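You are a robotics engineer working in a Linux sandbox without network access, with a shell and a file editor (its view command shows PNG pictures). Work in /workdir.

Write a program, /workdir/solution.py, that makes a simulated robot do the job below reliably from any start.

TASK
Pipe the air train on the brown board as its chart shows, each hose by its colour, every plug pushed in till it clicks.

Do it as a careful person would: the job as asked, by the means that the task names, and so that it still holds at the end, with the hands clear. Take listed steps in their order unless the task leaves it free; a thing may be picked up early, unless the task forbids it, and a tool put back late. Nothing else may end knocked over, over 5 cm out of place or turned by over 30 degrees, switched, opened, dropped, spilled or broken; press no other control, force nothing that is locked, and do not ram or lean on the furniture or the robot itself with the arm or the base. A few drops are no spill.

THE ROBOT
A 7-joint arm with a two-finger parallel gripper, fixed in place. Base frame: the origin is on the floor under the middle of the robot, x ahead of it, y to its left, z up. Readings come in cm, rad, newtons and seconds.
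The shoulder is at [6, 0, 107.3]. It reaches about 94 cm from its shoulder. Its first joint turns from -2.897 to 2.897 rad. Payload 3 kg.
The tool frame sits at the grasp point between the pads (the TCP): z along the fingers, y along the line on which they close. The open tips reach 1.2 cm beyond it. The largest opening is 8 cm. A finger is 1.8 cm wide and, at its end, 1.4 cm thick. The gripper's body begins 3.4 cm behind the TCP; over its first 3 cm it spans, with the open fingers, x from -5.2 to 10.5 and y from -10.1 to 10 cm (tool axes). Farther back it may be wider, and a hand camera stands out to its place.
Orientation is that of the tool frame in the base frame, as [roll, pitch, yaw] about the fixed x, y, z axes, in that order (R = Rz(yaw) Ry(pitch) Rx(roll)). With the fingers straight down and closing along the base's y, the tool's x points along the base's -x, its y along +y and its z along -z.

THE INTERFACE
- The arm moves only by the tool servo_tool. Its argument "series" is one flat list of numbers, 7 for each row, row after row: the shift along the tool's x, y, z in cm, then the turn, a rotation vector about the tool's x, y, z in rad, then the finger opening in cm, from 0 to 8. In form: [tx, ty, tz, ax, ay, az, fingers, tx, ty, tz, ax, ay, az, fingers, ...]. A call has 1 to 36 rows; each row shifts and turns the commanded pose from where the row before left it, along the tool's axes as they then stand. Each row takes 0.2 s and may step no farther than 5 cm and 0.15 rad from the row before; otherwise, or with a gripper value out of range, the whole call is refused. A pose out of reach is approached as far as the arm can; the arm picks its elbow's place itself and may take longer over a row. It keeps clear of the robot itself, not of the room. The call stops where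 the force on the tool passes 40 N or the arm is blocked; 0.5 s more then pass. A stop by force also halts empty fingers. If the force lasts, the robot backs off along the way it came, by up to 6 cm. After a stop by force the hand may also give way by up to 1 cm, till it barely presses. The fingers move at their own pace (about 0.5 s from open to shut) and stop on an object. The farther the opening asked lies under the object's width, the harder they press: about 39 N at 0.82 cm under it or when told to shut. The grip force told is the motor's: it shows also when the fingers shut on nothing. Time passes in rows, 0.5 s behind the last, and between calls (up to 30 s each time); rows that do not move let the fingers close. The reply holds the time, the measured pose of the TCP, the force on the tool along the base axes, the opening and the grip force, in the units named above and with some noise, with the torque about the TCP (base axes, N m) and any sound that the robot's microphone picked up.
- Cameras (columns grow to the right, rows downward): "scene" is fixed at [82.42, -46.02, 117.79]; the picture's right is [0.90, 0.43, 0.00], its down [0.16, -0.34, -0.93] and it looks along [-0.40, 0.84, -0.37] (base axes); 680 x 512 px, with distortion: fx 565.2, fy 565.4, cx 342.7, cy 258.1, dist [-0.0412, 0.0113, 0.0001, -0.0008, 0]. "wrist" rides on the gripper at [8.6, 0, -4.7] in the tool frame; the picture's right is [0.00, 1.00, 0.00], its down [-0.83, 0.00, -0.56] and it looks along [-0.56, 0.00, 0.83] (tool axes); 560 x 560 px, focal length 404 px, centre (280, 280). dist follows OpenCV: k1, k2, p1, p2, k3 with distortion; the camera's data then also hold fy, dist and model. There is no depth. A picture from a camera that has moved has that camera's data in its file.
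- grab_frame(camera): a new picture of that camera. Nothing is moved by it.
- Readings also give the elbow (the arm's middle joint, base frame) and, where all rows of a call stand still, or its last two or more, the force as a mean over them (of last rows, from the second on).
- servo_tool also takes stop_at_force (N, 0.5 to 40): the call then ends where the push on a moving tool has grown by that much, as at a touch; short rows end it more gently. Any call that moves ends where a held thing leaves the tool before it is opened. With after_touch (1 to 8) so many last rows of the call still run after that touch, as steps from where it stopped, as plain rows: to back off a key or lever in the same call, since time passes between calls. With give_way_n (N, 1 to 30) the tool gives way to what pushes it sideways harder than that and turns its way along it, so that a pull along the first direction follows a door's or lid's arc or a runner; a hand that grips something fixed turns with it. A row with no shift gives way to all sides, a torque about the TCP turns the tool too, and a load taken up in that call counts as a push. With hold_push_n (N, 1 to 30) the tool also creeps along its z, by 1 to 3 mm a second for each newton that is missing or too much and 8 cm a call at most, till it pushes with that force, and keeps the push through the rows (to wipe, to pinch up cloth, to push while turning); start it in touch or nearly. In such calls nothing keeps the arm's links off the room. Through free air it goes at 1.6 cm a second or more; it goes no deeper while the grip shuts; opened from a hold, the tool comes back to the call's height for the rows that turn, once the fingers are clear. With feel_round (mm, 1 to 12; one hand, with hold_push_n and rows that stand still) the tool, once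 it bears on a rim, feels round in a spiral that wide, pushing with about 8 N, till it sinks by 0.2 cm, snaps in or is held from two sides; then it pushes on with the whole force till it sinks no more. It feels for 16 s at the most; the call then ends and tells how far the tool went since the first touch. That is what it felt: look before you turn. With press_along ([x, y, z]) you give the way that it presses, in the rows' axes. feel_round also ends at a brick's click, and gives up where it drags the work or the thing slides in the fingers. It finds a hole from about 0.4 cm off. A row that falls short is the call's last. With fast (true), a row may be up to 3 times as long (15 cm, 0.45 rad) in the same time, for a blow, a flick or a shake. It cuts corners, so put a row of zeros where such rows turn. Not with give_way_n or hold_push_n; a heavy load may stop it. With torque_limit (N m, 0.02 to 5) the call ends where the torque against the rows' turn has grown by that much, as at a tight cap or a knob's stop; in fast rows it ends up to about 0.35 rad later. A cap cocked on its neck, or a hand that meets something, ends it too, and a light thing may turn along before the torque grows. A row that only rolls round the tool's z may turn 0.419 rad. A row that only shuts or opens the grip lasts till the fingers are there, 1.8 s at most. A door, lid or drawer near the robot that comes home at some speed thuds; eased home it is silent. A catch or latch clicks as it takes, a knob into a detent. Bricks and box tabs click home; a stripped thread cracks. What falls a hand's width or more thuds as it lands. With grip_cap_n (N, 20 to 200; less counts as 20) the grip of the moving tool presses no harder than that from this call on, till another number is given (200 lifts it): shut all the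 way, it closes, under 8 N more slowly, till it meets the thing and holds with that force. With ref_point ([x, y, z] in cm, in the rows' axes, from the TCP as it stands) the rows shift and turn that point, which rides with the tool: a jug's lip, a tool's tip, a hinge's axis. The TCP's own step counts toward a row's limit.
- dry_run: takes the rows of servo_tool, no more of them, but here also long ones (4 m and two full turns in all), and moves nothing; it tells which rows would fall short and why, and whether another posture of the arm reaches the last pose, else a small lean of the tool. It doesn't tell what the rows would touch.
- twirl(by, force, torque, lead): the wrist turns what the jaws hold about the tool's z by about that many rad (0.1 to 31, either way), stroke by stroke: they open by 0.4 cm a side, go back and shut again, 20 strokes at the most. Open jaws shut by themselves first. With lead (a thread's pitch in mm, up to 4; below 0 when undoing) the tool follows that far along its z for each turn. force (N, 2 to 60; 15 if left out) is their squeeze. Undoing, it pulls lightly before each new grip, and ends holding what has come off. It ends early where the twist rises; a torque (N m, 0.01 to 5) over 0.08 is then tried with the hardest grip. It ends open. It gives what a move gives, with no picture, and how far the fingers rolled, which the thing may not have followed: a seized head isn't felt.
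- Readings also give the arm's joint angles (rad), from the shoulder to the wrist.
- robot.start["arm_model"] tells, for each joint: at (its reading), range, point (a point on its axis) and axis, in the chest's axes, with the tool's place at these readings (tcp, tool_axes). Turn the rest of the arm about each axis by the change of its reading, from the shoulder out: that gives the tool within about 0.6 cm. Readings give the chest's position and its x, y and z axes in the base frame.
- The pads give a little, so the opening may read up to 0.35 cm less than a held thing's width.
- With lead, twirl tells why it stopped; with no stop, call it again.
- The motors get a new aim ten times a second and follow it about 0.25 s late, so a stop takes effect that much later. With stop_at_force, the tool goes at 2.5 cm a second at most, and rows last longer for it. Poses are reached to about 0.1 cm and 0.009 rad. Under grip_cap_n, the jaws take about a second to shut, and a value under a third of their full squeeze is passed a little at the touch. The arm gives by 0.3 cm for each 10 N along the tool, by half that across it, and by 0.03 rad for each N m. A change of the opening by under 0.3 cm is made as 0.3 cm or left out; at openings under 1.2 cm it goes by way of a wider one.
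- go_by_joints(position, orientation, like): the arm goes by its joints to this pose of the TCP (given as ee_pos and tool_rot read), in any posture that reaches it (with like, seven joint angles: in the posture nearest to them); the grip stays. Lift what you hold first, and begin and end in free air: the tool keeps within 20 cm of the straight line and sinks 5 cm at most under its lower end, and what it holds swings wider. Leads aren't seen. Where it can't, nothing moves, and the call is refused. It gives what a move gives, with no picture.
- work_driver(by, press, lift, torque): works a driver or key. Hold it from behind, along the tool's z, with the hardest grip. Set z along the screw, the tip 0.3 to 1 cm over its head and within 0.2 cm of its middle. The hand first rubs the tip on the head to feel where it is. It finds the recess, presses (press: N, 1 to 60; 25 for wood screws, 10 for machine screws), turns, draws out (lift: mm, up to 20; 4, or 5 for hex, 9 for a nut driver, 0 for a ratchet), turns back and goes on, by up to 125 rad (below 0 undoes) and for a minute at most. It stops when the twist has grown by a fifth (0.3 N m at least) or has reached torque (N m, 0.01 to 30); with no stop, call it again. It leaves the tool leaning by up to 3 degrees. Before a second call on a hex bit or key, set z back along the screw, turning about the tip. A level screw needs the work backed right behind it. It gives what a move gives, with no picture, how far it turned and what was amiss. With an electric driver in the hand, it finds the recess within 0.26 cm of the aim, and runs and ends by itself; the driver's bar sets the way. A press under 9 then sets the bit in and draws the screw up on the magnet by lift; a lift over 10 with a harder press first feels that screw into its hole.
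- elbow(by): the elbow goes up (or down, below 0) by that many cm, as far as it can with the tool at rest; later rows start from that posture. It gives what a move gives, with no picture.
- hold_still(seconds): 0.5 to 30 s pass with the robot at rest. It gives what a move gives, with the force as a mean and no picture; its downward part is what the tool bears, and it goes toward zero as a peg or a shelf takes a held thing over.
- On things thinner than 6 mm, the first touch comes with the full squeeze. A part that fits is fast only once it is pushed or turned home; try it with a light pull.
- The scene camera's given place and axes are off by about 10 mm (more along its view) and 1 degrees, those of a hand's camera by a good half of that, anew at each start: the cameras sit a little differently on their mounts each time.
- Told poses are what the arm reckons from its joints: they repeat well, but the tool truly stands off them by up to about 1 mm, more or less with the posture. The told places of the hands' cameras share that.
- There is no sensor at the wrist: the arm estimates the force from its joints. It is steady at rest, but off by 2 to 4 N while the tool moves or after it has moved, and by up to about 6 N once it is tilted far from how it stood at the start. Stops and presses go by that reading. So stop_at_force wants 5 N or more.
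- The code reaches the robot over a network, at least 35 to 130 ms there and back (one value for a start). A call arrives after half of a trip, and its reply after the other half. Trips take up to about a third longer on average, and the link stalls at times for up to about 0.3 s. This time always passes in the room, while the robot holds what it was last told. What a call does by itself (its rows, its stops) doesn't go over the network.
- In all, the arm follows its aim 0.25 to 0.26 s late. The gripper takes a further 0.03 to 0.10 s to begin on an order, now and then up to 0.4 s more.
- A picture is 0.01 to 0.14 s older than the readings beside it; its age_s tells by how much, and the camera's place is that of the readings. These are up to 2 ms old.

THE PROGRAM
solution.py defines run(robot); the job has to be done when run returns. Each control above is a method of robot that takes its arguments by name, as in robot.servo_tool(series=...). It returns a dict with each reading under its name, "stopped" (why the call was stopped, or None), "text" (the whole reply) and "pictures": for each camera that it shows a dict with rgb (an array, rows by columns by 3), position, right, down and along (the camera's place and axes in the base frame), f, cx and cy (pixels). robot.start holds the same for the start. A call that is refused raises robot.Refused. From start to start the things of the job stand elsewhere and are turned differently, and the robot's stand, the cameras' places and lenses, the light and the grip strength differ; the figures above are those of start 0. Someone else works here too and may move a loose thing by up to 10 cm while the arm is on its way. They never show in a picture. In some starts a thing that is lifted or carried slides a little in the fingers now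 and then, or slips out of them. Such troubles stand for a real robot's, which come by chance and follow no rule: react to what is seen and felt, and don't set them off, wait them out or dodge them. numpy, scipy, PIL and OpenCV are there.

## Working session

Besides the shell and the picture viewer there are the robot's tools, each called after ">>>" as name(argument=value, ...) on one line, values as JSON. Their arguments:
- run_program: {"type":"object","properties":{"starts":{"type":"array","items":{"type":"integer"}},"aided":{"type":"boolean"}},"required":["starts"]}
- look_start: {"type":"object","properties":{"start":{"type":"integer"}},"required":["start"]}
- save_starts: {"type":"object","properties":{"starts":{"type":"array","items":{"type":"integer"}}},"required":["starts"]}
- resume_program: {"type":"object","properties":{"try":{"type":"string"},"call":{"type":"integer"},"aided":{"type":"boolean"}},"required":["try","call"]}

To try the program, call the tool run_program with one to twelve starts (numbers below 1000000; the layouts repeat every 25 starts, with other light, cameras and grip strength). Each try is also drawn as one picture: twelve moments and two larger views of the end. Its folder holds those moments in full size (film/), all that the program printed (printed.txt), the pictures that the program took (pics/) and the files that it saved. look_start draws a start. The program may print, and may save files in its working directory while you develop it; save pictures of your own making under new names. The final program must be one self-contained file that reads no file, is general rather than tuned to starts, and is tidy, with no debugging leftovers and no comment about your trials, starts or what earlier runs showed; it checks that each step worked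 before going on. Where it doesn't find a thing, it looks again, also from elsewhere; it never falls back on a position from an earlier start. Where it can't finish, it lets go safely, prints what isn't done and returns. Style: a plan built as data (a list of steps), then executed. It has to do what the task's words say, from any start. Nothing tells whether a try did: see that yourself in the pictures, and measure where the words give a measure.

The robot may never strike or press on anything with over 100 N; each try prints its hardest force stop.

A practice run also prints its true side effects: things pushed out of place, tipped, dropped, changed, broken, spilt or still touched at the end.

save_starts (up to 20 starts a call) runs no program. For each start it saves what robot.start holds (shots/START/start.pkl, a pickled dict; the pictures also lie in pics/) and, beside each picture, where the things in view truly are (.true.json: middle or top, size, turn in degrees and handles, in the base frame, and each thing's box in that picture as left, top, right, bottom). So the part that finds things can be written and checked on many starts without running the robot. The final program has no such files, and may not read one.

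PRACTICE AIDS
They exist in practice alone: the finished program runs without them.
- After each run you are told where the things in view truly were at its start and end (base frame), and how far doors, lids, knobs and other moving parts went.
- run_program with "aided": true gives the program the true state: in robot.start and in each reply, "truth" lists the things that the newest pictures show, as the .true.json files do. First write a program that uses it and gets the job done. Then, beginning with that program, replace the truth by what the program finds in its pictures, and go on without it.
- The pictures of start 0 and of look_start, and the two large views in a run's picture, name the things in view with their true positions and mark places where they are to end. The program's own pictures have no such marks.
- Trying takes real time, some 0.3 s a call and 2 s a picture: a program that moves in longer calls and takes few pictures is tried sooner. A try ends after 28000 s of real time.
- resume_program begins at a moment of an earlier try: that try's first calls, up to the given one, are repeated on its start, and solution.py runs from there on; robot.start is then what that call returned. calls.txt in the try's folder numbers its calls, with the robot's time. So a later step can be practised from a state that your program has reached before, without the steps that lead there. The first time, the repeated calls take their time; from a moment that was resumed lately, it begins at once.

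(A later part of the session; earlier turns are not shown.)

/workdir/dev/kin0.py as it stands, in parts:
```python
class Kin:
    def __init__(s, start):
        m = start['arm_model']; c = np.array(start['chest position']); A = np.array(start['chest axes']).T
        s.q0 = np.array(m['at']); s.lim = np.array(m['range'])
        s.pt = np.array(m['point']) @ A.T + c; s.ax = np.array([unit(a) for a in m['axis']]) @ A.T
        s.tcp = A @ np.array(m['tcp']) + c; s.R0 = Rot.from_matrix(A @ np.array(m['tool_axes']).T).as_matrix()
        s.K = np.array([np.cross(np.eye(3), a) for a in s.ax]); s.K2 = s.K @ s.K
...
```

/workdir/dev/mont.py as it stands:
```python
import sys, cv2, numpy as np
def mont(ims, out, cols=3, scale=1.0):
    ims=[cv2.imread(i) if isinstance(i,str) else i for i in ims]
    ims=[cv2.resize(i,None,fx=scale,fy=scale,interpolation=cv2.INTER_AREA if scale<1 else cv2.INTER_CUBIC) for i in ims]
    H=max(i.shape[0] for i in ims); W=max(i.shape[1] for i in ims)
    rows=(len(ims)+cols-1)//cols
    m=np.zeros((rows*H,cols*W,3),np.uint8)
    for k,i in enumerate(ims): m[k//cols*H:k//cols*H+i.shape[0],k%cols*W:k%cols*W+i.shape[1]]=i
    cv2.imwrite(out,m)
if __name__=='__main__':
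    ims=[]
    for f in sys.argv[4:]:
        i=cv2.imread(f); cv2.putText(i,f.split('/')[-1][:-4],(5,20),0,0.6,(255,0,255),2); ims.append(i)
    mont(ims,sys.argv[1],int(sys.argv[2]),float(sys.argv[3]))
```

```bash
mkdir -p /workdir/dev/src && cd /workdir && cat > dev/src/a_base.py <<'EOF'
"""Pipes the air train on the brown board: five hoses, each plug pushed in till it clicks.

Lengths are in cm, angles in rad. The board's frame has its origin on the table under FLOW IN:
s runs along the row of sockets to the right, d away from the robot, z up.
"""
from collections import namedtuple

import cv2
import numpy as np
from scipy.linalg import solveh_banded
from scipy.ndimage import map_coordinates
from scipy.optimize import least_squares
from scipy.spatial.transform import Rotation as Rot

UP = np.array([0.0, 0.0, 1.0])
TABLE = 74.0
CAMERA_AT = np.array([8.6, 0.0, -4.7])
CAMERA_TILT = np.radians(34.2)

Pose = namedtuple("Pose", "p R")


class Trouble(Exception):
    """A step did not work; its text says what was seen or felt."""


def unit(v):
    v = np.asarray(v, float)
    return v / (np.linalg.norm(v, axis=-1, keepdims=True) + 1e-12)


def turn(rotvec):
    return Rot.from_rotvec(rotvec).as_matrix()


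def frame(z, x):
    """Axes with the given z, and x as near to the given one as can be."""
    z = unit(z)
    x = unit(x - z * np.dot(x, z))
    return np.column_stack([x, np.cross(z, x), z])


def between(a, b, shift, angle):
    """Poses from behind a up to b, in even steps no longer than shift and angle."""
    w = Rot.from_matrix(a.R.T @ b.R).as_rotvec()
    n = max(1, int(np.ceil(max(np.linalg.norm(b.p - a.p) / shift, np.linalg.norm(w) / angle))))
    return [Pose(a.p + (b.p - a.p) * k / n, a.R @ turn(w * k / n)) for k in range(1, n + 1)]


def look_pose(target, direction, distance, top):
    """Tool pose whose camera looks at target along direction, the picture's top toward top."""
    R = frame(direction, np.asarray(top, float)) @ turn([0, CAMERA_TILT, 0])
    return Pose(target - distance * unit(direction) - R @ CAMERA_AT, R)
EOF
cat > dev/src/b_kin.py <<'EOF'


# ---------------------------------------------------------------- the arm's kinematics

class Kinematics:
    """Postures and joint paths from the arm model that the robot tells."""

    def __init__(self, start):
        model, chest = start["arm_model"], np.array(start["chest position"])
        axes = np.array(start["chest axes"]).T
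        self.rest = np.array(model["at"])
        self.low, self.high = np.array(model["range"]).T
        self.points = np.array(model["point"]) @ axes.T + chest
        self.axes = unit(model["axis"]) @ axes.T
        self.tcp = axes @ np.array(model["tcp"]) + chest
        self.tool = Rot.from_matrix(axes @ np.array(model["tool_axes"]).T).as_matrix()
        self.skew = np.array([np.cross(np.eye(3), a) for a in self.axes])
        self.shoulder = self.points[0]

    def forward(self, Q):
        """For each posture: the tool's place and axes, and each joint's point and axis."""
        d = (np.atleast_2d(Q) - self.rest)[..., None, None]
        E = np.eye(3) + np.sin(d) * self.skew + (1 - np.cos(d)) * (self.skew @ self.skew)
        R, t = np.eye(3)[None], np.zeros(3)
        P, A = np.empty((2, len(E), 7, 3))
        for i in range(7):
            P[:, i], A[:, i] = R @ self.points[i] + t, R @ self.axes[i]
            R = R @ E[:, i]
            t = P[:, i] - R @ self.points[i]
        return R @ self.tcp + t, R @ self.tool, P, A

    def margin(self, Q):
        return np.minimum(Q - self.low, self.high - Q).min(-1)

    def _miss(self, Q, p, R):
        """How far the tool is off the poses (cm, rad), and how that changes with the joints."""
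        p1, R1, P, A = self.forward(Q)
        error = np.c_[p1 - p, Rot.from_matrix(R1 @ np.swapaxes(R, -1, -2)).as_rotvec()]
        return error, np.concatenate([np.cross(A, p1[:, None] - P), A], 2).transpose(0, 2, 1)

    def _strain(self, Q):
        """How far each joint stands in the zone near its stops, signed."""
        return np.maximum(Q - self.high + 0.45, 0) + np.minimum(Q - self.low - 0.45, 0)

    def postures(self, pose, seeds=None):
        """Different postures that reach the pose, the freest first."""
        if seeds is None:
            az = np.arctan2(*(pose.p - self.shoulder)[1::-1])
            seeds = [[az - 1.1 * side, 0.3 + 0.7 * abs(side), 1.1 * side, 2.2, wrist, 0.9, roll]
                     for side in (0, 1, -1) for wrist in (0, -2, 2) for roll in (-2.6, -0.8, 1.2)]
        Q = np.clip(np.atleast_2d(seeds), self.low + 0.1, self.high - 0.1)
        weight = np.array([1, 1, 1, 30, 30, 30.0])
        for k in range(45):
            error, J = self._miss(Q, pose.p, pose.R)
            error, J, strain = error * weight, J * weight[:, None], self._strain(Q)
            ease = (4.0 if k < 38 else 0.0) * (strain != 0)
            H = J.transpose(0, 2, 1) @ J + np.eye(7) * (ease + 1.0)[:, None]
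            step = -np.linalg.solve(H, (np.einsum("nij,ni->nj", J, error) + ease * strain)[..., None])[..., 0]
            step /= np.maximum(1, np.abs(step).max(1, keepdims=True) / 0.4)
            Q = np.clip(Q + step, self.low + 0.06, self.high - 0.06)
        Q = Q[np.linalg.norm(self._miss(Q, pose.p, pose.R)[0] * weight, axis=1) < 0.1]
        found = []
        for q in Q[np.argsort((self._strain(Q) ** 2).sum(1))]:
            if all(np.abs(q - other).max() > 0.6 for other in found):
                found.append(q)
        return found

    def follow(self, poses, first, last):
        """A smooth joint path between two postures that keeps to the poses as well as it can.

        The last posture may shift along the elbow's swing. Returns the path and its cost.
        """
        n = len(poses)
        p, R = np.array([x.p for x in poses]), np.array([x.R for x in poses])
        Q = first + (last - first) * np.linspace(1 / n, 1, n)[:, None]
        weight = np.tile([1, 1, 1, 10, 10, 10.0], (n, 1))
        weight[-1] *= 20
        ease, smooth = np.full((n, 1), 6.0), 12.0
        ease[-1] = 150
        for _ in range(30):
            error, J = self._miss(Q, p, R)
            error, J, strain = error * weight, J * weight[..., None], self._strain(Q)
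            steps = np.diff(np.vstack([first, Q]), axis=0)
            slope = np.einsum("nij,ni->nj", J, error) + ease * strain + smooth * steps
            slope[:-1] -= smooth * steps[1:]
            stuck = ((Q <= self.low + 0.06) & (slope > 0)) | ((Q >= self.high - 0.06) & (slope < 0))
            H = J.transpose(0, 2, 1) @ J + np.eye(7) * (ease * (strain != 0) + 2 * smooth + 1e6 * stuck)[:, None]
            H[-1] -= np.eye(7) * (smooth - 0.5)
            band = np.zeros((8, 7 * n))
            for k in range(7):
                band[k].reshape(n, 7)[:, :7 - k] = np.diagonal(H, -k, 1, 2)
            band[7, :-7] = -smooth
            step = -solveh_banded(band[:7 * n], slope.ravel(), lower=True).reshape(n, 7)
            Q = np.clip(Q + step / max(1, np.abs(step).max() / 0.3), self.low + 0.06, self.high - 0.06)
        error = self._miss(Q, p, R)[0] * weight
        steps = np.diff(np.vstack([first, Q]), axis=0)
        return Q, (error ** 2).sum() + (ease * self._strain(Q) ** 2).sum() + smooth * (steps ** 2).sum()
EOF
cat > dev/k1.py <<'EOF'
import pickle,time,sys
for f in ('a_base','b_kin'): exec(open(f'dev/src/{f}.py').read())
np.set_printoptions(precision=2,suppress=True,linewidth=170)
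K=Kinematics(pickle.load(open('shots/0/start.pkl','rb')))
rng=np.random.default_rng(0)
u=unit([1,-1,0]); n=np.array([-u[1],u[0],0])
def lean(ax,th): return frame(np.sin(th)*ax-np.cos(th)*UP,ax)
def upr(h,th): return frame(np.cos(th)*h-np.sin(th)*UP,-UP)
th=np.radians(45)
for dist,s0 in ((51,5),(66,30),(58,18)):
  o=np.array([6,0,74])+dist*n-s0*u
  P=lambda s,d,z:o+s*u+d*n+z*UP
  for name,s,d,ang,ss,yaw in [('red',13,-17,0,3.8,-40),('yel',17,-17,180,29.6,40),('blu',48,-3,-90,0,-40),('grn',55,-13,-90,36.3,40),('grn',55,-13,-40,36.3,-40),('blk',-26,-11,-90,8.6,0)]:
    ax=turn(UP*np.radians(ang))@u
    g=Pose(P(s,d,1.6),lean(ax,th)); h=turn(UP*np.radians(yaw))@n
    keys=[g,Pose(P(s,d,6),g.R),Pose(P(s,-14,16),upr(-ax,th)),Pose(P(ss,-12,16),upr(h,th)),Pose(P(ss,-1,14),upr(h,th))]
    poses=sum([between(a,b,5,0.2) for a,b in zip(keys,keys[1:])],[])
    t=time.time(); G=K.postures(g); I=K.postures(keys[-1]); res=[]
    for a in G[:4]:
        for b in I[:4]:
            Q,c=K.follow(poses,a,b); res.append((c,a,Q))
    if not res: print(dist,name,'none',len(G),len(I),np.linalg.norm(g.p[:2]-[6,0])); continue
    c,a,Q=min(res,key=lambda r:r[0]); e=K._miss(Q,np.array([x.p for x in poses]),np.array([x.R for x in poses]))[0]
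    print(dist,name,len(G),len(I),'c %.1f'%c,a,Q[-1],'pe %.1f re %.2f m %.2f t %.1f'%(np.linalg.norm(e[:,:3],axis=1).max(),np.linalg.norm(e[:,3:],axis=1).max(),K.margin(Q).min(),time.time()-t))
EOF
python3 dev/k1.py
```

```text
51 red 5 5 c 100.8 [-0.48  1.01  1.14  2.64 -1.85  1.65 -0.23] [ 2.2   0.8  -0.96  2.43  1.61 -0.14 -0.24] pe 0.6 re 0.34 m 0.17 t 0.2
51 yel 4 5 c 33.1 [ 1.23  0.82 -0.96  2.4   1.31  1.45 -0.02] [ 1.39  1.17 -1.41  2.23  1.92  1.73 -2.31] pe 0.2 re 0.08 m 0.19 t 0.2
51 blu 2 5 c 34.5 [ 0.39  1.26 -0.39  0.94 -0.07  1.62 -0.62] [ 2.1   0.77 -0.89  2.16  2.43 -0.3  -1.12] pe 0.2 re 0.05 m 0.25 t 0.1
51 grn 2 4 c 10.9 [-0.13  1.09  0.22  1.23 -0.7   1.54 -0.47] [-1.18  1.28  1.27  2.13 -0.71  0.62 -1.11] pe 0.1 re 0.04 m 0.45 t 0.1
51 grn 4 3 c 18.1 [ 0.89  1.19 -0.92  1.88  0.14  0.53 -1.46] [ 1.39  0.78 -1.03  2.17  2.39  0.28 -1.67] pe 0.2 re 0.07 m 0.44 t 0.1
51 blk 4 2 c 20.1 [ 0.41  1.28  1.04  1.75 -0.59  1.4   0.94] [-0.92  1.13  1.34  2.55 -2.41  0.68  1.39] pe 0.3 re 0.05 m 0.10 t 0.1
66 red 4 3 c 30.3 [ 2.36  1.28 -1.05  1.97  0.52  0.98 -1.3 ] [ 2.3   1.3  -1.21  1.78  0.66  0.57  1.  ] pe 0.2 re 0.06 m 0.17 t 0.1
66 yel 4 7 c 29.6 [ 1.74  0.89 -0.9   2.2   1.72  1.37  0.46] [ 1.88  1.28 -1.37  2.09  2.21  1.4  -1.84] pe 0.1 re 0.06 m 0.26 t 0.2
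66 blu none 0 3 65.52098900347832
66 grn 2 6 c 13.3 [ 0.16  1.11  0.41  1.22 -0.57  1.68 -0.1 ] [-0.48  1.06  1.06  2.08 -0.75  0.15 -0.62] pe 0.1 re 0.06 m 0.34 t 0.1
66 grn 4 6 c 20.1 [ 1.41  1.28 -1.    1.75  0.38  0.98 -1.28] [ 1.96  1.28 -1.17  2.01  1.59  0.31 -0.16] pe 0.1 re 0.06 m 0.45 t 0.2
66 blk none 0 5 78.49203781270612
58 red 4 3 c 60.4 [ 0.07  0.96  1.04  2.33 -1.53  1.58 -0.14] [-0.11  1.46  1.49  2.25 -2.24  1.8   2.01] pe 0.2 re 0.09 m 0.06 t 0.1
58 yel 5 6 c 32.4 [ 1.57  0.83 -0.96  2.39  1.56  1.43  0.2 ] [ 1.73  1.28 -1.43  2.27  2.14  1.64 -2.06] pe 0.1 re 0.06 m 0.20 t 0.2
58 blu 2 1 c 66.5 [ 0.19  1.27  0.38  0.89 -0.61  1.81 -0.22] [ 2.41  1.03 -1.15  2.24  0.48  0.26  1.04] pe 0.3 re 0.11 m 0.06 t 0.0
58 grn 2 5 c 11.5 [-0.09  1.05  0.44  1.36 -0.72  1.61 -0.22] [-0.92  1.22  1.21  2.19 -0.88  0.39 -0.78] pe 0.1 re 0.04 m 0.50 t 0.1
58 grn 4 5 c 18.6 [ 1.12  1.1  -0.88  1.93  0.06  0.69 -1.24] [ 1.55  0.8  -0.91  2.03  2.38  0.02 -1.47] pe 0.2 re 0.06 m 0.36 t 0.2
58 blk 2 3 c 20.4 [ 1.13  1.28  0.51  0.97 -0.03  1.6   0.68] [-0.48  1.28  1.36  2.37 -2.36  0.97  1.47] pe 0.2 re 0.04 m 0.20 t 0.1
```

```bash
cd /workdir && cat > dev/e7.py <<'EOF'
import pickle
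np.set_printoptions(precision=2,suppress=True,linewidth=170)
class A0:
    def __init__(s, robot):
        s.r=robot; s.last=robot.start; s.open=8.0; s.K=Kinematics(robot.start); s.log=[]
    @property
    def pose(s): return Pose(np.array(s.last['ee_pos'],float),Rot.from_euler('xyz',s.last['tool_rot']).as_matrix())
    @property
    def q(s): return np.array(s.last['joint angles'],float)
    def show(s,tag):
        r=s.last; s.log.append((tag,r))
        print(tag, r['clock'], r['ee_pos'], 'F', r['force'], 'T', r['ft_torque'], 'op', r['opening'], r['stopped'], [l for l in r['text'].split('\n')[12:] if 'chest' not in l])
    def line(s,poses,step=4,ang=0.12,tag='line',**kw):
        rows=[]; at=s.pose
        for g in poses:
            for x in between(at,g,step,ang):
                rows+=[*(at.R.T@(x.p-at.p)),*Rot.from_matrix(at.R.T@x.R).as_rotvec(),s.open]; at=x
        s.last=s.r.servo_tool(series=[float(x) for x in rows],**kw); s.show(tag)
    def grip(s,o):
        s.open=o; s.last=s.r.servo_tool(series=[0]*6+[o]); s.show('grip')
    def travel(s,keys,goals=None):
        keys=[s.pose]+keys; poses=sum([between(a,b,5,0.2) for a,b in zip(keys,keys[1:])],[])
        Q,c=min((s.K.follow(poses,s.q,b) for b in (goals or s.K.postures(keys[-1]))),key=lambda r:r[1])
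        print('cost',c,Q[-1]); Q=np.vstack([s.q,Q]); p,R,_,_=s.K.forward(Q); i=0
        while i<len(Q)-1:
            j=i+1
            while j+1<len(Q):
                mid=s.K.forward(np.linspace(Q[i],Q[j+1],j+2-i))[0]
                if np.linalg.norm(mid-p[i:j+2],axis=1).max()>3: break
                j+=1
            pp,RR=(p[j],R[j]) if j<len(Q)-1 else keys[-1]
            s.last=s.r.go_by_joints(position=pp.tolist(),orientation=Rot.from_matrix(RR).as_euler('xyz').tolist(),like=Q[j].tolist()); s.show('go %d %.2f'%(j,np.abs(s.q-Q[j]).max())); i=j
    def shot(s,cam='wrist',tag=''):
        r=s.r.grab_frame(camera=cam); s.log.append(('shot '+tag,r)); return r
    def save(s): pickle.dump(s.log,open('log.pkl','wb'))
def lean(ax,th): return frame(np.sin(th)*ax-np.cos(th)*UP,ax)
def upr(h,th): return frame(np.cos(th)*h-np.sin(th)*UP,-UP)
EOF
cat > dev/e8.py <<'EOF'
def run(robot):
    a=A0(robot)
    u = unit([0.707, -0.707, 0]); n = np.array([-u[1], u[0], 0]); o=np.array([35.21,50.42,74])
    P=lambda s,d,z:o+s*u+d*n+z*UP
    th = np.radians(45)
    ax = unit([0.68, -0.73, 0]); c = np.array([32.0, 28.3, 74.75])
    R=lean(ax,th); p = c - 0.75 * ax; p[2] = 74 + 1.2 * np.cos(th) + 0.9 * np.sin(th) + 0.12
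    a.grip(3.5)
    a.travel([Pose(p+6*UP,R)])
    a.line([Pose(p,R)],1); a.grip(0); a.shot()
    tip = R.T @ (c + 2.4 * ax - a.pose.p)
    h=turn(UP*np.radians(-40))@n; R2=upr(h,th); S=P(3.8,0,9.63)
    a.travel([Pose(p+5*UP,R),Pose(P(13,-14,16),upr(-ax,th)),Pose(P(3.8,-12,16),R2),Pose(S+2*UP-R2@tip,R2)]); a.shot(); a.shot('scene')
    a.line([Pose(S + 0.4 * UP - R2 @ tip, R2)],1); a.shot()
    for i in range(14):
        a.line([Pose(S + (0.4 - 0.2 * (i + 1)) * UP - R2 @ tip, R2)],0.3,tag=str((a.pose.p + a.pose.R @ tip - S).round(2)))
        r=a.last
        if r['force'][2] > 28 or r['stopped'] or 'click' in r['text']: break
    a.shot()
    a.grip(2.4)
    a.line([Pose(a.pose.p - 8 * R2[:, 2], R2)],1); a.shot(); a.shot('scene')
    a.grip(8)
    for s,yaw in ((9,0),(9,-30),(9,30)):
        hh=turn(UP*np.radians(yaw))@n
        a.travel([look_pose(P(s,-3,7),hh-0.45*UP,24,-UP)]); a.shot()
    a.shot('scene'); a.save()
EOF
cat dev/src/a_base.py dev/src/b_kin.py dev/e7.py dev/e8.py > solution.py
```

```text
(no output)
```

>>> run_program(starts=[0], aided=true)

```text
start 0: the program ran to its end; ended at 43 s after 40 calls; force stops 0; side effects: none; picture: runs/011_start0/film.png
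truly, at the start (base frame, cm): blue air hose middle [80.5, 24.2, 74.5]; blue hose plug middle [71.1, 16.7, 74.8], turned 25.0 degrees; blue hose plug middle [69.5, 22.2, 74.7], turned -93.0 degrees; red air hose middle [25.3, 37.2, 74.4]; red hose plug middle [35.7, 31.5, 74.7], turned 43.0 degrees; red hose plug middle [32.0, 28.3, 74.7], turned 42.0 degrees; yellow air hose middle [50.7, 21.1, 74.4]; yellow hose plug middle [39.4, 24.6, 74.7], turned -125.0 degrees; yellow hose plug middle [42.4, 28.4, 74.7], turned -127.0 degrees; green air hose middle [73.0, 17.6, 75.2]; green hose plug middle [72.5, 6.1, 74.8], turned -1.0 degrees; green hose plug middle [68.9, 8.0, 74.9], turned -17.0 degrees; black air hose middle [23.8, 64.0, 76.9]; black hose plug middle [12.1, 59.5, 74.7], turned -55.0 degrees
truly, at the end (base frame, cm): blue air hose middle [80.5, 24.2, 74.5]; blue hose plug middle [71.1, 16.7, 74.8], turned 25.0 degrees; blue hose plug middle [69.5, 22.2, 74.7], turned -93.0 degrees; red air hose middle [38.9, 42.1, 92.2]; red hose plug middle [38.9, 42.6, 78.8], turned 5.0 degrees; red hose plug middle [37.9, 47.8, 84.6], turned 5.0 degrees; yellow air hose middle [50.7, 21.1, 74.4]; yellow hose plug middle [39.4, 24.6, 74.7], turned -125.0 degrees; yellow hose plug middle [42.4, 28.4, 74.7], turned -127.0 degrees; green air hose middle [73.0, 17.6, 75.2]; green hose plug middle [72.5, 6.1, 74.8], turned -1.0 degrees; green hose plug middle [68.9, 8.0, 74.9], turned -17.0 degrees; black air hose middle [23.8, 64.0, 76.9]; black hose plug middle [12.1, 59.5, 74.7], turned -55.0 degrees; air train chart middle [58.1, 67.4, 87.3], turned -33.0 degrees
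3, 1.0] T [0.06, -0.14, 0.2] op 1.4 None []
go 6 0.03 11.2 [33.08, 30.16, 85.25] F [0.2, -0.9, 0.0] T [0.09, -0.13, 0.2] op 1.4 None []
go 11 0.00 13.2 [34.04, 32.0, 90.0] F [-0.4, 0.8, -0.6] T [0.01, -0.08, 0.04] op 1.4 None []
go 17 0.01 16.7 [31.53, 35.96, 90.06] F [1.4, 1.1, 0.1] T [-0.01, -0.17, 0.09] op 1.4 None []
go 22 0.02 18.8 [29.6, 39.27, 89.97] F [-0.3, -0.7, -0.6] T [0.19, -0.17, 0.16] op 1.4 None []
go 25 0.04 20.1 [37.1, 47.77, 88.73] F [-0.6, -0.4, 0.1] T [0.12, -0.19, 0.25] op 1.4 None []
line 21.2 [37.07, 47.66, 87.07] F [-0.2, -0.9, 0.5] T [0.23, -0.14, 0.25] op 1.4 None []
[ 0.01 -0.07  0.36] 22.1 [37.02, 47.74, 86.95] F [-0.7, -1.3, 1.1] T [0.39, -0.24, 0.48] op 1.4 None []
[-0.07  0.    0.23] 22.8 [37.17, 47.67, 86.75] F [-0.5, -0.5, 1.9] T [-0.06, -0.06, 0.3] op 1.4 None []
[ 0.07 -0.04  0.03] 23.6 [37.14, 47.76, 86.55] F [0.9, -0.2, 4.1] T [0.15, -0.19, 0.33] op 1.4 None []
[ 0.09  0.04 -0.16] 24.3 [37.21, 47.77, 86.45] F [1.9, -0.9, 5.6] T [0.17, -0.27, 0.26] op 1.4 None []
[ 0.11  0.06 -0.27] 25.3 [37.13, 47.79, 86.27] F [4.3, 1.2, 10.2] T [0.18, -0.41, 0.25] op 1.4 None []
[ 0.07  0.06 -0.44] 26.2 [37.12, 47.74, 85.98] F [4.3, 3.1, 9.4] T [0.22, -0.31, 0.17] op 1.4 None []
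[ 0.05  0.02 -0.73] 27.0 [37.09, 47.69, 85.84] F [5.0, 2.2, 12.2] T [0.14, -0.55, 0.11] op 1.4 None []
[ 0.   -0.01 -0.87] 28.0 [37.04, 47.69, 85.44] F [4.6, 2.2, 10.7] T [0.18, -0.37, 0.25] op 1.4 None ['heard: snap']
[-0.05 -0.04 -1.27] 28.9 [37.05, 47.72, 85.34] F [4.8, -0.7, 14.1] T [0.02, -0.32, 0.19] op 1.4 None []
[-0.04 -0.01 -1.37] 29.7 [37.05, 47.72, 85.34] F [2.5, -1.1, 19.1] T [0.01, -0.28, 0.17] op 1.4 None []
[-0.04 -0.01 -1.37] 30.6 [37.04, 47.72, 85.33] F [2.6, -3.1, 29.1] T [-0.04, -0.28, 0.17] op 1.4 None []
grip 32.5 [37.04, 47.71, 85.34] F [-0.8, -1.1, 2.3] T [-0.01, -0.13, 0.19] op 2.39 None []
line 34.6 [31.33, 47.17, 89.95] F [0.0, 0.7, -0.3] T [0.03, -0.16, 0.13] op 2.39 None []
grip 35.9 [31.35, 47.17, 89.94] F [-0.1, 0.7, -0.3] T [0.03, -0.16, 0.14] op 8.0 None []
cost 15.639349417406121 [-0.96  1.14  1.62  2.81 -1.95  0.97  1.32]
go 4 0.02 38.1 [30.89, 33.41, 91.39] F [1.0, 0.2, 1.2] T [-0.1, -0.04, 0.36] op 8.0 None []
cost 21.10464251840911 [-0.5   1.33  1.67  2.67 -1.89  1.6   1.94]
go 3 0.06 39.8 [27.72, 38.83, 91.34] F [1.1, -0.2, 2.1] T [-0.02, -0.06, 0.25] op 8.0 None []
cost 11.92175243164357 [-1.15  1.28  1.49  2.73 -1.72  0.74  0.36]
go 6 0.03 42.8 [36.3, 30.25, 91.36] F [2.3, 1.1, -1.1] T [0.18, 0.08, 0.22] op 8.0 None []
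```

```bash
cd /workdir && ls runs/011_start0/pics | head -30; python3 dev/mont.py tmp/m.png 4 0.75 runs/011_start0/pics/*[1-9]*.png
```

```text
000_scene.json
000_scene.png
000_wrist.json
000_wrist.png
007_wrist.json
007_wrist.png
016_wrist.json
016_wrist.png
017_scene.json
017_scene.png
019_wrist.json
019_wrist.png
033_wrist.json
033_wrist.png
036_wrist.json
036_wrist.png
037_scene.json
037_scene.png
040_wrist.json
040_wrist.png
043_wrist.json
043_wrist.png
045_wrist.json
045_wrist.png
046_scene.json
046_scene.png
```

View /workdir/tmp/m.png

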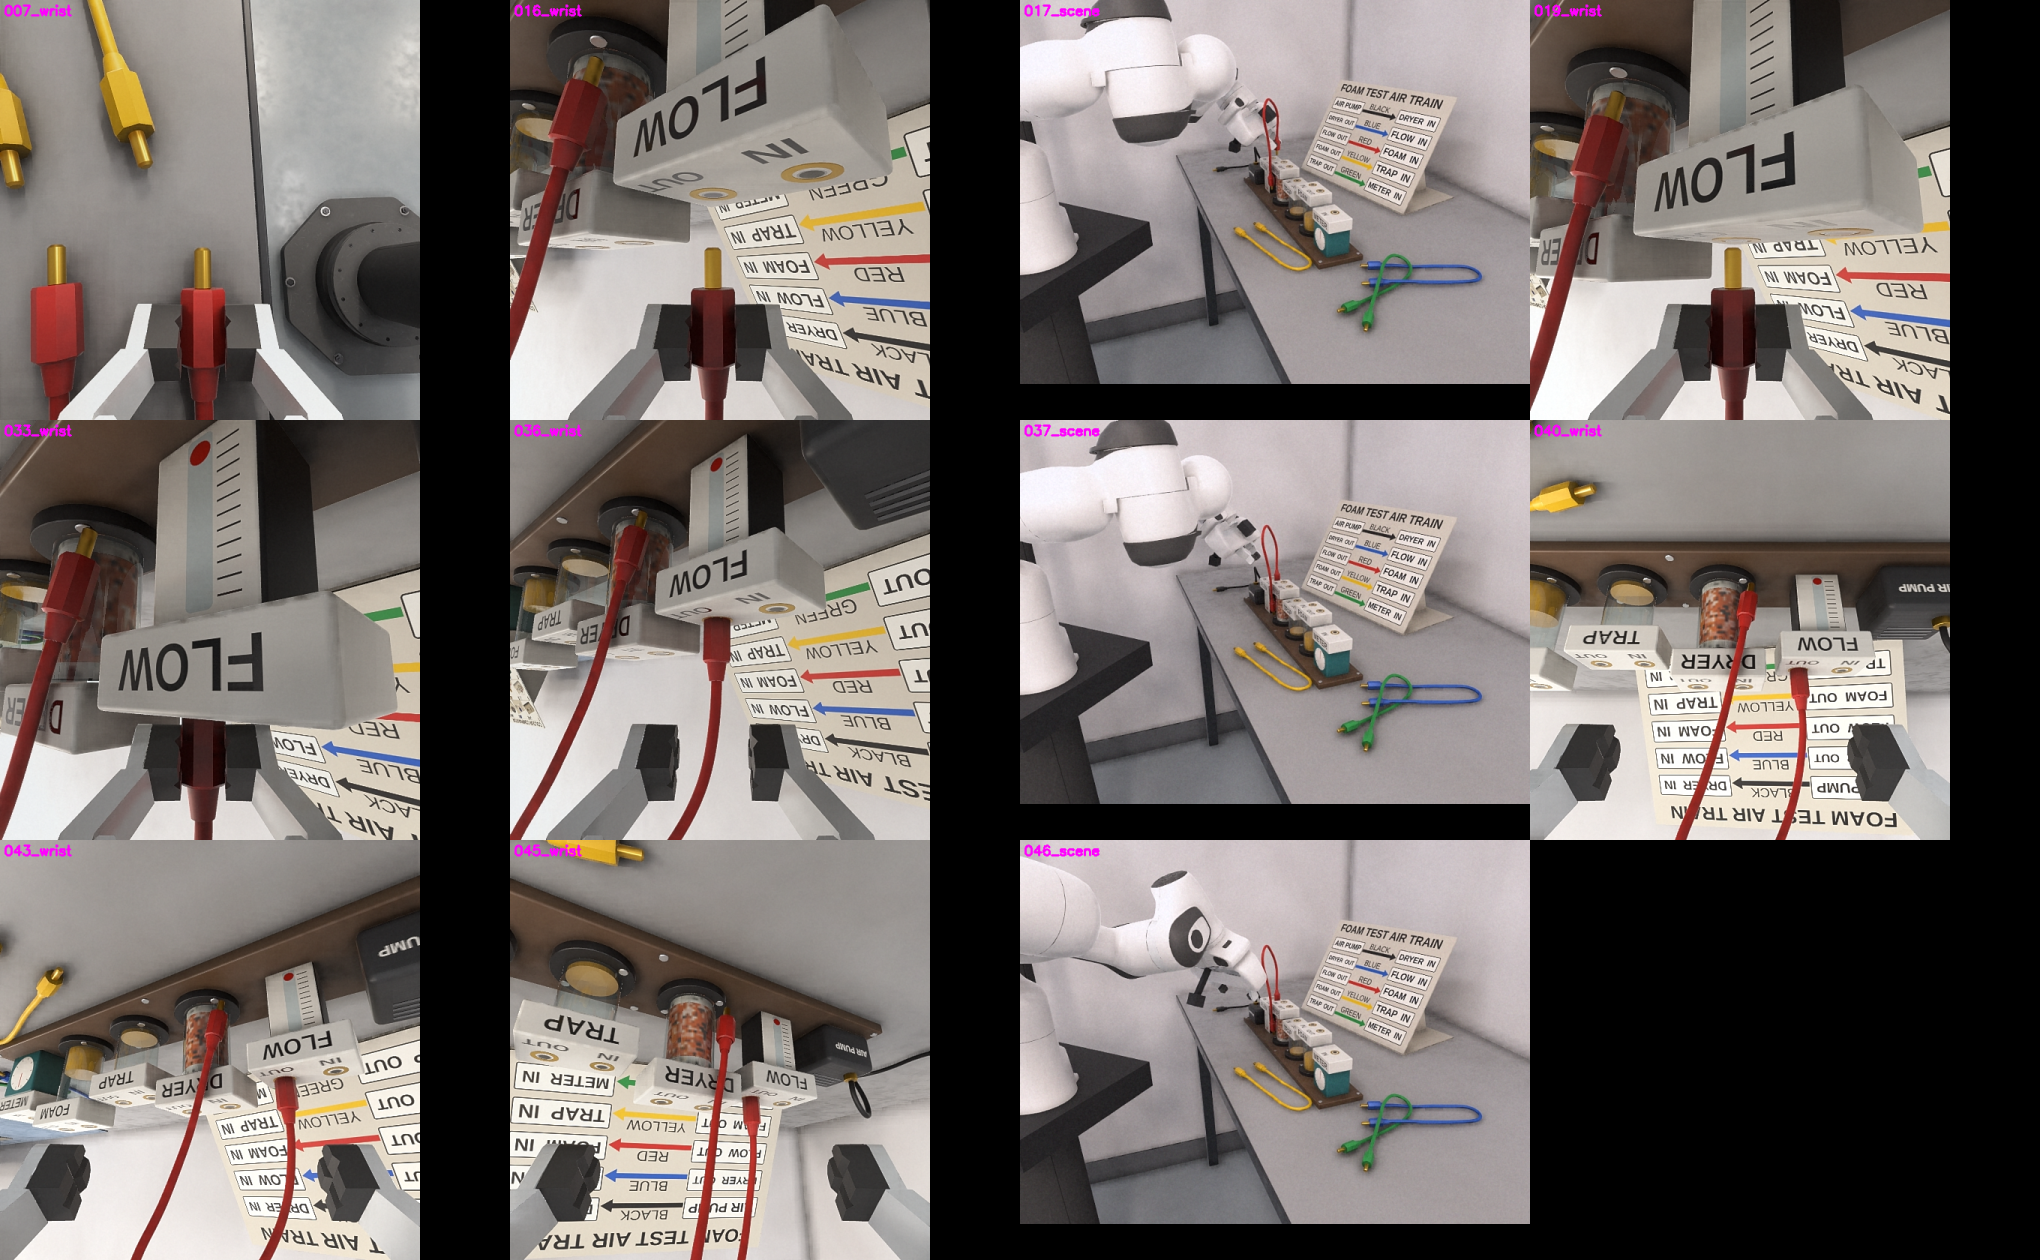

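```bash
cd /workdir
python3 - <<'EOF'
import sys,glob,pickle,cv2,numpy as np
sys.path.insert(0,'dev')
from mont import mont
ims=[]
for d in sorted(glob.glob('runs/00[89]_start*/log.pkl')):
    log=pickle.load(open(d,'rb'))
    pics=[r['pictures']['wrist'] for t,r in log if t=='shot table']
    for k in (0,1,3):
        im=np.ascontiguousarray(pics[k]['rgb'][...,::-1]); cv2.putText(im,d.split('/')[1][4:],(5,25),0,0.8,(255,0,255),2); ims.append(im)
mont(ims,'tmp/m.png',6,0.6)
EOF
```

```text
(no output)
```

View /workdir/tmp/m.png

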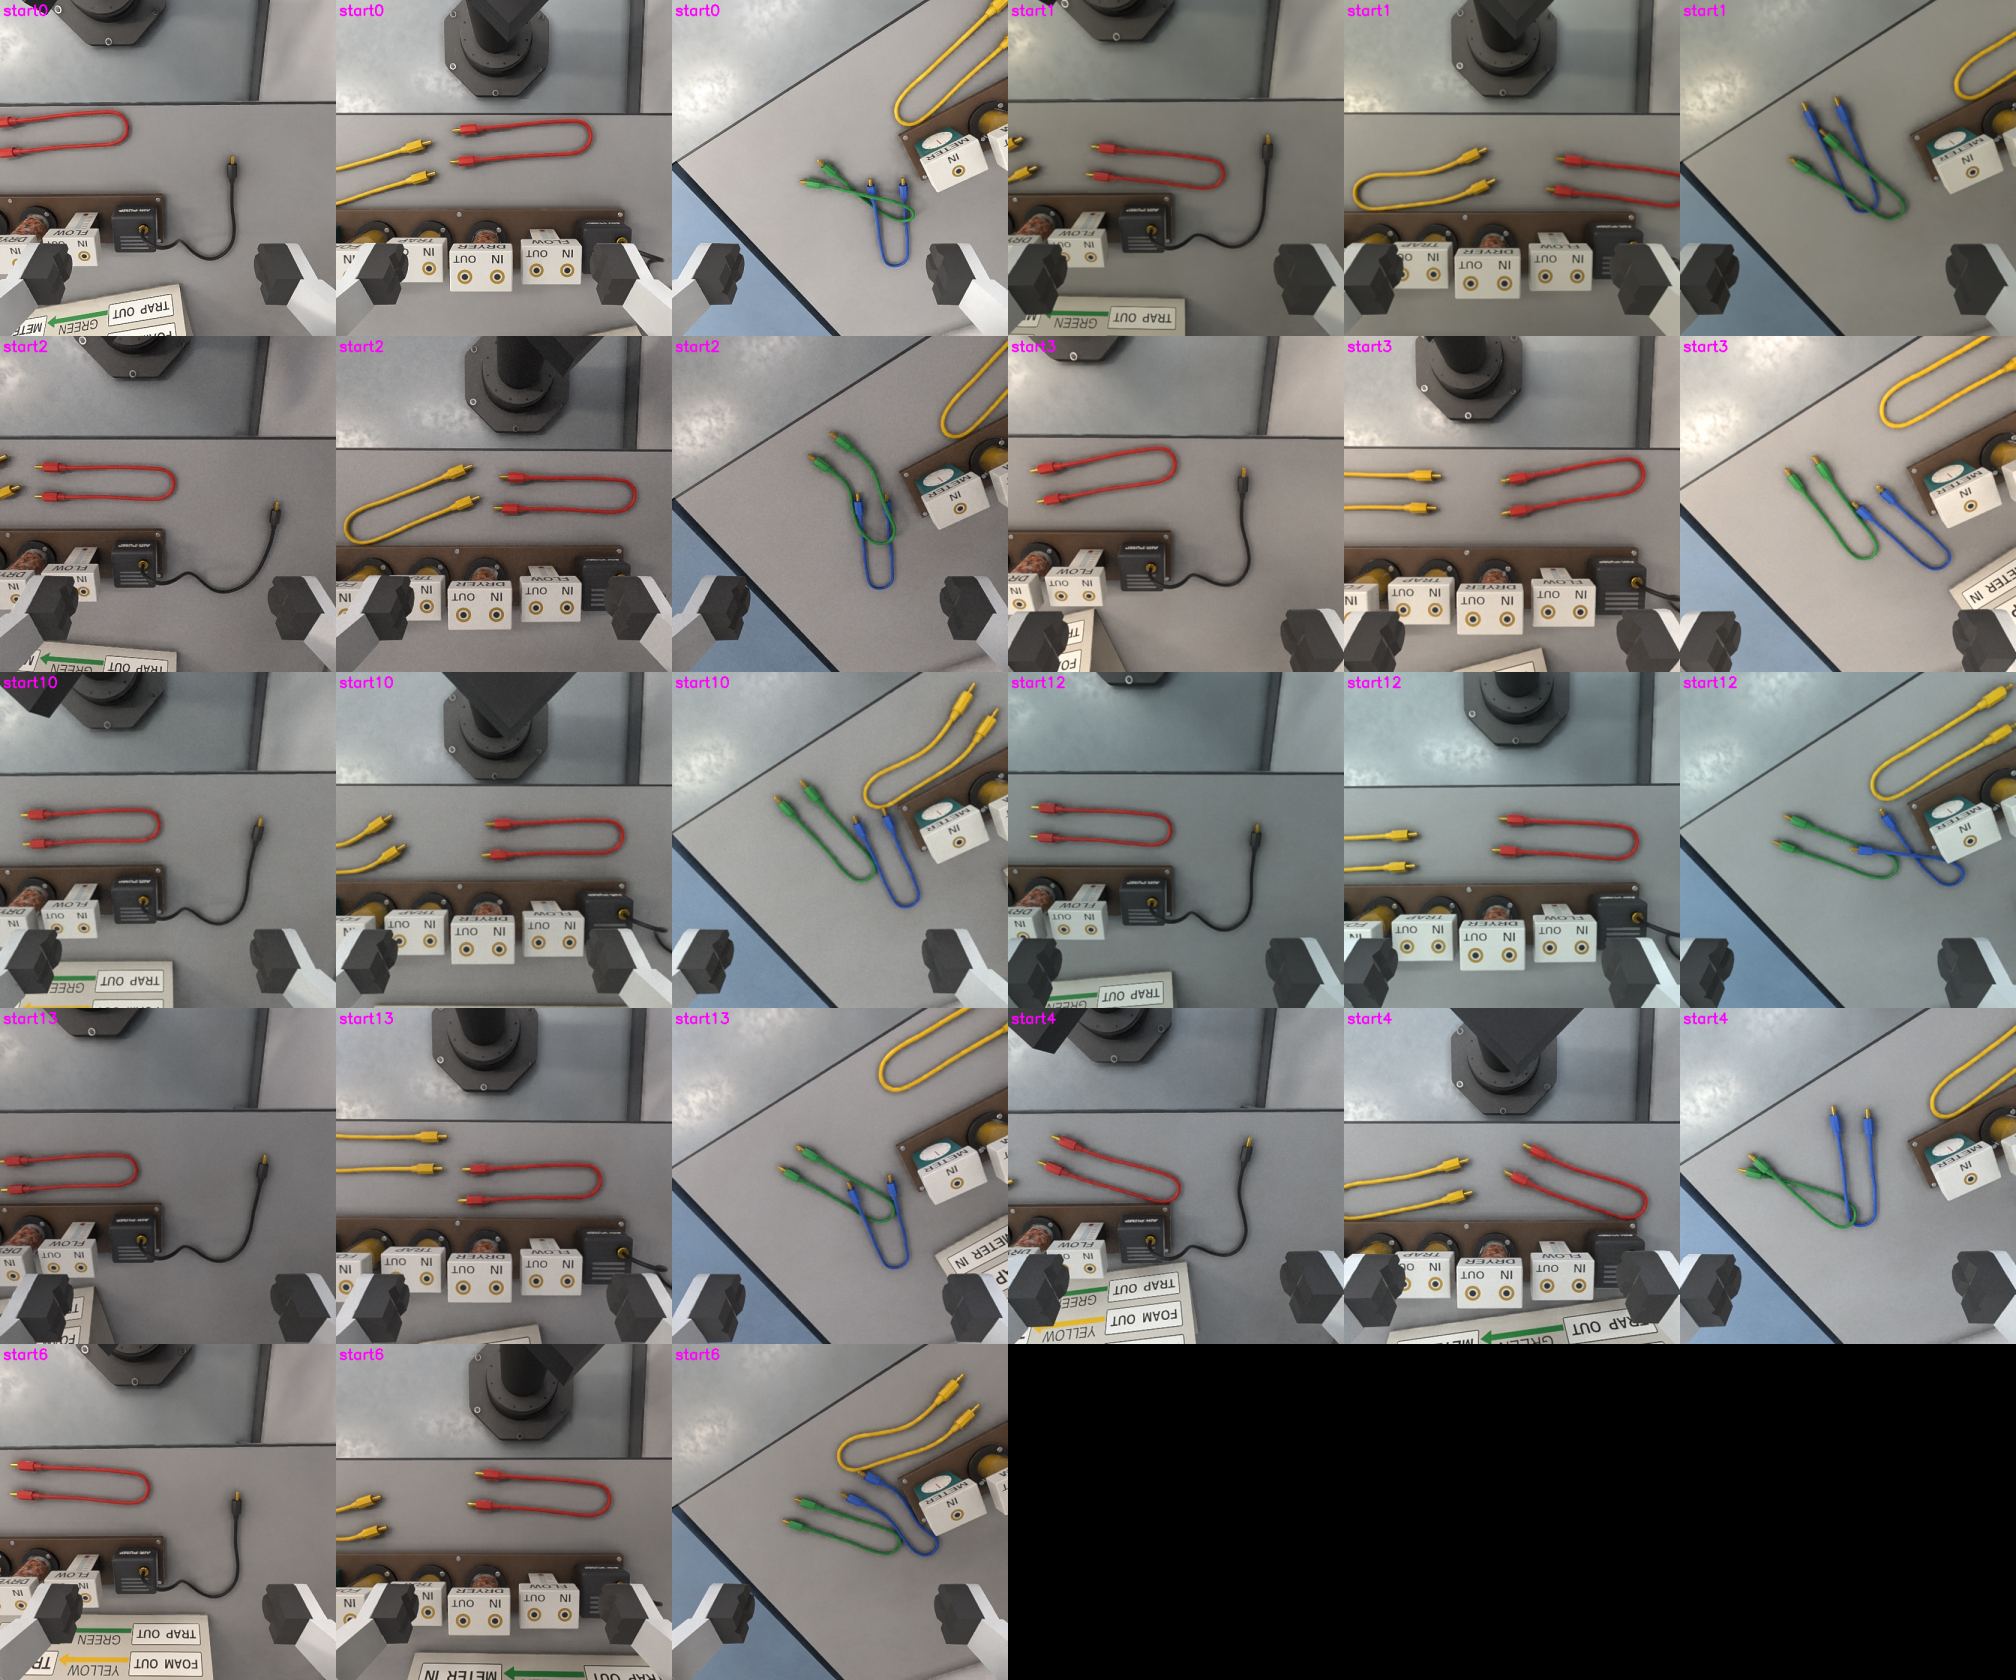

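```bash
cd /workdir && sed -n 12,20p runs/011_start0/calls.txt; cat > dev/e9.py <<'EOF'
Kinematics=lambda s:None
def run(robot):
    a=A0(robot); a.open=0; print(list(robot.start.keys()))
    u = unit([0.707, -0.707, 0]); n = np.array([-u[1], u[0], 0]); o=np.array([35.21,50.42,74])
    P=lambda s,d,z:o+s*u+d*n+z*UP
    tip=np.array([1.617,0.03,2.82]); th=np.radians(45); axis=np.array([np.cos(th),0,np.sin(th)])
    h=turn(UP*np.radians(-40))@n; S=P(3.8,0,9.63); side=np.cross(UP,h)
    def where(): x=a.pose.p+a.pose.R@tip-S; return str(np.array([x@h,x@side,x[2]]).round(2))
    # partial entries, to learn the lead-in
    for dx,dy,tilt in [(0.2,0,0),(-0.2,0,0),(0.3,0,0),(-0.3,0,0),(0,0.2,0),(0,-0.2,0),(0,0.3,0),(0,-0.3,0)]:
        R2=upr(h,th+np.radians(tilt)); T=S+dx*h+dy*side
        a.line([Pose(T+0.5*UP-R2@tip,R2)],1,tag='')
        a.line([Pose(T-0.5*UP-R2@tip,R2)],0.15,tag='',stop_at_force=8)
        print('=== ',dx,dy,where(),a.last['force'],a.last['stopped'])
        a.line([Pose(a.pose.p+0.8*UP,R2)],1,tag='')
    R2=upr(h,th+np.radians(5)); T=S+0.35*h+0.2*side
    a.line([Pose(T+0.3*UP-R2@tip,R2)],1)
    a.last=robot.servo_tool(series=[0]*7*4,hold_push_n=20,feel_round=6,press_along=(R2.T@-UP).tolist()); a.show('=== feel '+where())
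    a.line([Pose(a.pose.p+0.6*UP,a.pose.R)],0.1,stop_at_force=7); print('=== pull',where(),a.last['force'],a.last['text'].split('\n')[12:])
    a.shot(); a.grip(2.2); a.line([Pose(a.pose.p - 8 * R2[:, 2], R2)],1); a.shot()
EOF
cat dev/src/a_base.py dev/e7.py dev/e9.py > solution.py
```

```text
12 20.1 s go_by_joints
13 20.2 s grab_frame
14 20.2 s grab_frame
15 21.2 s servo_tool
16 21.3 s grab_frame
17 22.1 s servo_tool
18 22.8 s servo_tool
19 23.6 s servo_tool
20 24.3 s servo_tool
```

>>> resume_program(try="runs/011_start0", call=16, aided=true)

```text
start 0: the program ran to its end; ended at 61 s after 31 calls; force stops 0; side effects: none; picture: runs/012_start0/film.png
truly, at the start (base frame, cm): blue air hose middle [80.5, 24.2, 74.5]; blue hose plug middle [71.1, 16.7, 74.8], turned 25.0 degrees; blue hose plug middle [69.5, 22.2, 74.7], turned -93.0 degrees; red air hose middle [25.3, 37.2, 74.4]; red hose plug middle [35.7, 31.5, 74.7], turned 43.0 degrees; red hose plug middle [32.0, 28.3, 74.7], turned 42.0 degrees; yellow air hose middle [50.7, 21.1, 74.4]; yellow hose plug middle [39.4, 24.6, 74.7], turned -125.0 degrees; yellow hose plug middle [42.4, 28.4, 74.7], turned -127.0 degrees; green air hose middle [73.0, 17.6, 75.2]; green hose plug middle [72.5, 6.1, 74.8], turned -1.0 degrees; green hose plug middle [68.9, 8.0, 74.9], turned -17.0 degrees; black air hose middle [23.8, 64.0, 76.9]; black hose plug middle [12.1, 59.5, 74.7], turned -55.0 degrees
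truly, at the end (base frame, cm): blue air hose middle [80.5, 24.2, 74.5]; blue hose plug middle [71.1, 16.7, 74.8], turned 25.0 degrees; blue hose plug middle [69.5, 22.2, 74.7], turned -93.0 degrees; red air hose middle [43.9, 37.5, 81.1]; red hose plug middle [34.7, 45.1, 76.1], turned 45.0 degrees; red hose plug middle [39.3, 47.1, 85.6], turned 28.0 degrees; yellow air hose middle [50.7, 21.1, 74.4]; yellow hose plug middle [39.4, 24.6, 74.7], turned -125.0 degrees; yellow hose plug middle [42.4, 28.4, 74.7], turned -127.0 degrees; green air hose middle [73.0, 17.6, 75.2]; green hose plug middle [72.5, 6.1, 74.8], turned -1.0 degrees; green hose plug middle [68.9, 8.0, 74.9], turned -17.0 degrees; black air hose middle [23.8, 64.0, 76.9]; black hose plug middle [12.1, 59.5, 74.7], turned -55.0 degrees; air train chart middle [58.1, 67.4, 87.3], turned -33.0 degrees
-0.2  -0.02] [-1.5, 0.3, 1.3] stopped in row 8: the force on the tool changed by as much as was asked; the commanded pose now lies on the row's line, as far along as the tool got
 43.1 [37.08, 47.41, 87.58] F [-1.5, -0.6, -0.1] T [0.08, -0.2, 0.18] op 1.4 None []
 43.9 [37.0, 47.94, 87.2] F [-1.5, 1.3, 0.1] T [0.06, -0.28, 0.22] op 1.4 None []
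 46.0 [37.07, 47.93, 86.69] F [-1.4, 0.7, 0.8] T [-0.12, -0.18, 0.25] op 1.4 stopped in row 7: the force on the tool changed by as much as was asked; the commanded pose now lies on the row's line, as far along as the tool got ["stopped in row 7: the force on the tool changed by as much as was asked; the commanded pose now lies on the row's line, as far along as the tool got"]
===  0 0.3 [ 0.04  0.3  -0.08] [-1.4, 0.7, 0.8] stopped in row 7: the force on the tool changed by as much as was asked; the commanded pose now lies on the row's line, as far along as the tool got
 46.7 [37.07, 47.94, 87.47] F [-1.3, -2.2, 0.8] T [0.29, -0.37, 0.35] op 1.4 None []
 47.5 [37.05, 47.26, 87.27] F [-1.3, -0.8, 1.0] T [0.12, -0.14, 0.09] op 1.4 None []
 49.5 [36.98, 47.36, 86.73] F [-1.5, -1.3, 1.1] T [0.16, -0.38, 0.4] op 1.4 stopped in row 7: the force on the tool changed by as much as was asked; the commanded pose now lies on the row's line, as far along as the tool got ["stopped in row 7: the force on the tool changed by as much as was asked; the commanded pose now lies on the row's line, as far along as the tool got"]
===  0 -0.3 [-0.06 -0.26 -0.03] [-1.5, -1.3, 1.1] stopped in row 7: the force on the tool changed by as much as was asked; the commanded pose now lies on the row's line, as far along as the tool got
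 50.2 [37.03, 47.37, 87.53] F [-1.8, 0.0, 1.4] T [-0.01, -0.15, 0.27] op 1.4 None []
line 51.0 [37.59, 47.89, 87.18] F [-0.8, 0.0, 0.6] T [-0.06, -0.18, 0.15] op 1.4 None []
=== feel [ 0.15  0.1  -0.76] 56.1 [37.38, 47.78, 86.05] F [-0.5, -0.2, 1.5] T [0.11, -0.25, 0.21] op 1.4 stopped in row 4: it sank and bears again, or is held from two sides; the commanded pose is now the measured one ['stopped in row 4: it sank and bears again, or is held from two sides; the commanded pose is now the measured one']
line 57.8 [37.45, 47.77, 86.62] F [-0.9, -1.4, -0.7] T [0.21, -0.33, 0.23] op 1.4 None []
=== pull [ 0.21  0.09 -0.2 ] [-0.9, -1.4, -0.7] []
grip 58.8 [37.44, 47.78, 86.62] F [-1.0, -1.3, -0.2] T [0.18, -0.34, 0.23] op 2.21 None []
line 61.0 [32.29, 47.35, 92.75] F [-0.8, -1.7, 0.3] T [0.17, -0.31, 0.12] op 2.21 None []
```

```bash
cd /workdir && grep '===' runs/012_start0/printed.txt | cut -c1-130; head -1 runs/012_start0/printed.txt;  python3 dev/mont.py tmp/m.png 2 0.7 $(ls runs/012_start0/pics/*wrist.png | tail -2)
```

```text
===  0.2 0 [ 0.14  0.12 -0.34] [-0.4, 1.0, 5.8] None
===  -0.2 0 [-0.24 -0.07 -0.03] [-0.8, -1.4, 1.2] stopped in row 7: the force on the tool changed by as much as was asked; the com
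===  0.3 0 [ 0.18  0.1  -0.27] [-1.4, 2.6, 5.6] None
===  -0.3 0 [-0.35  0.04 -0.01] [-0.4, 0.6, 2.2] stopped in row 8: the force on the tool changed by as much as was asked; the comm
===  0 0.2 [ 0.14  0.13 -0.31] [1.5, -2.2, 6.9] None
===  0 -0.2 [ 0.02 -0.2  -0.02] [-1.5, 0.3, 1.3] stopped in row 8: the force on the tool changed by as much as was asked; the comm
===  0 0.3 [ 0.04  0.3  -0.08] [-1.4, 0.7, 0.8] stopped in row 7: the force on the tool changed by as much as was asked; the comma
===  0 -0.3 [-0.06 -0.26 -0.03] [-1.5, -1.3, 1.1] stopped in row 7: the force on the tool changed by as much as was asked; the com
=== feel [ 0.15  0.1  -0.76] 56.1 [37.38, 47.78, 86.05] F [-0.5, -0.2, 1.5] T [0.11, -0.25, 0.21] op 1.4 stopped in row 4: it sank
=== pull [ 0.21  0.09 -0.2 ] [-0.9, -1.4, -0.7] []
['stopped', 'text', 'clock', 'ee_pos', 'tool_rot', 'force', 'ft_torque', 'opening', 'grip_force', 'joint angles', 'elbow', 'chest position', 'chest axes', 'taken', 'truth', 'pictures', 'arm_model']
```

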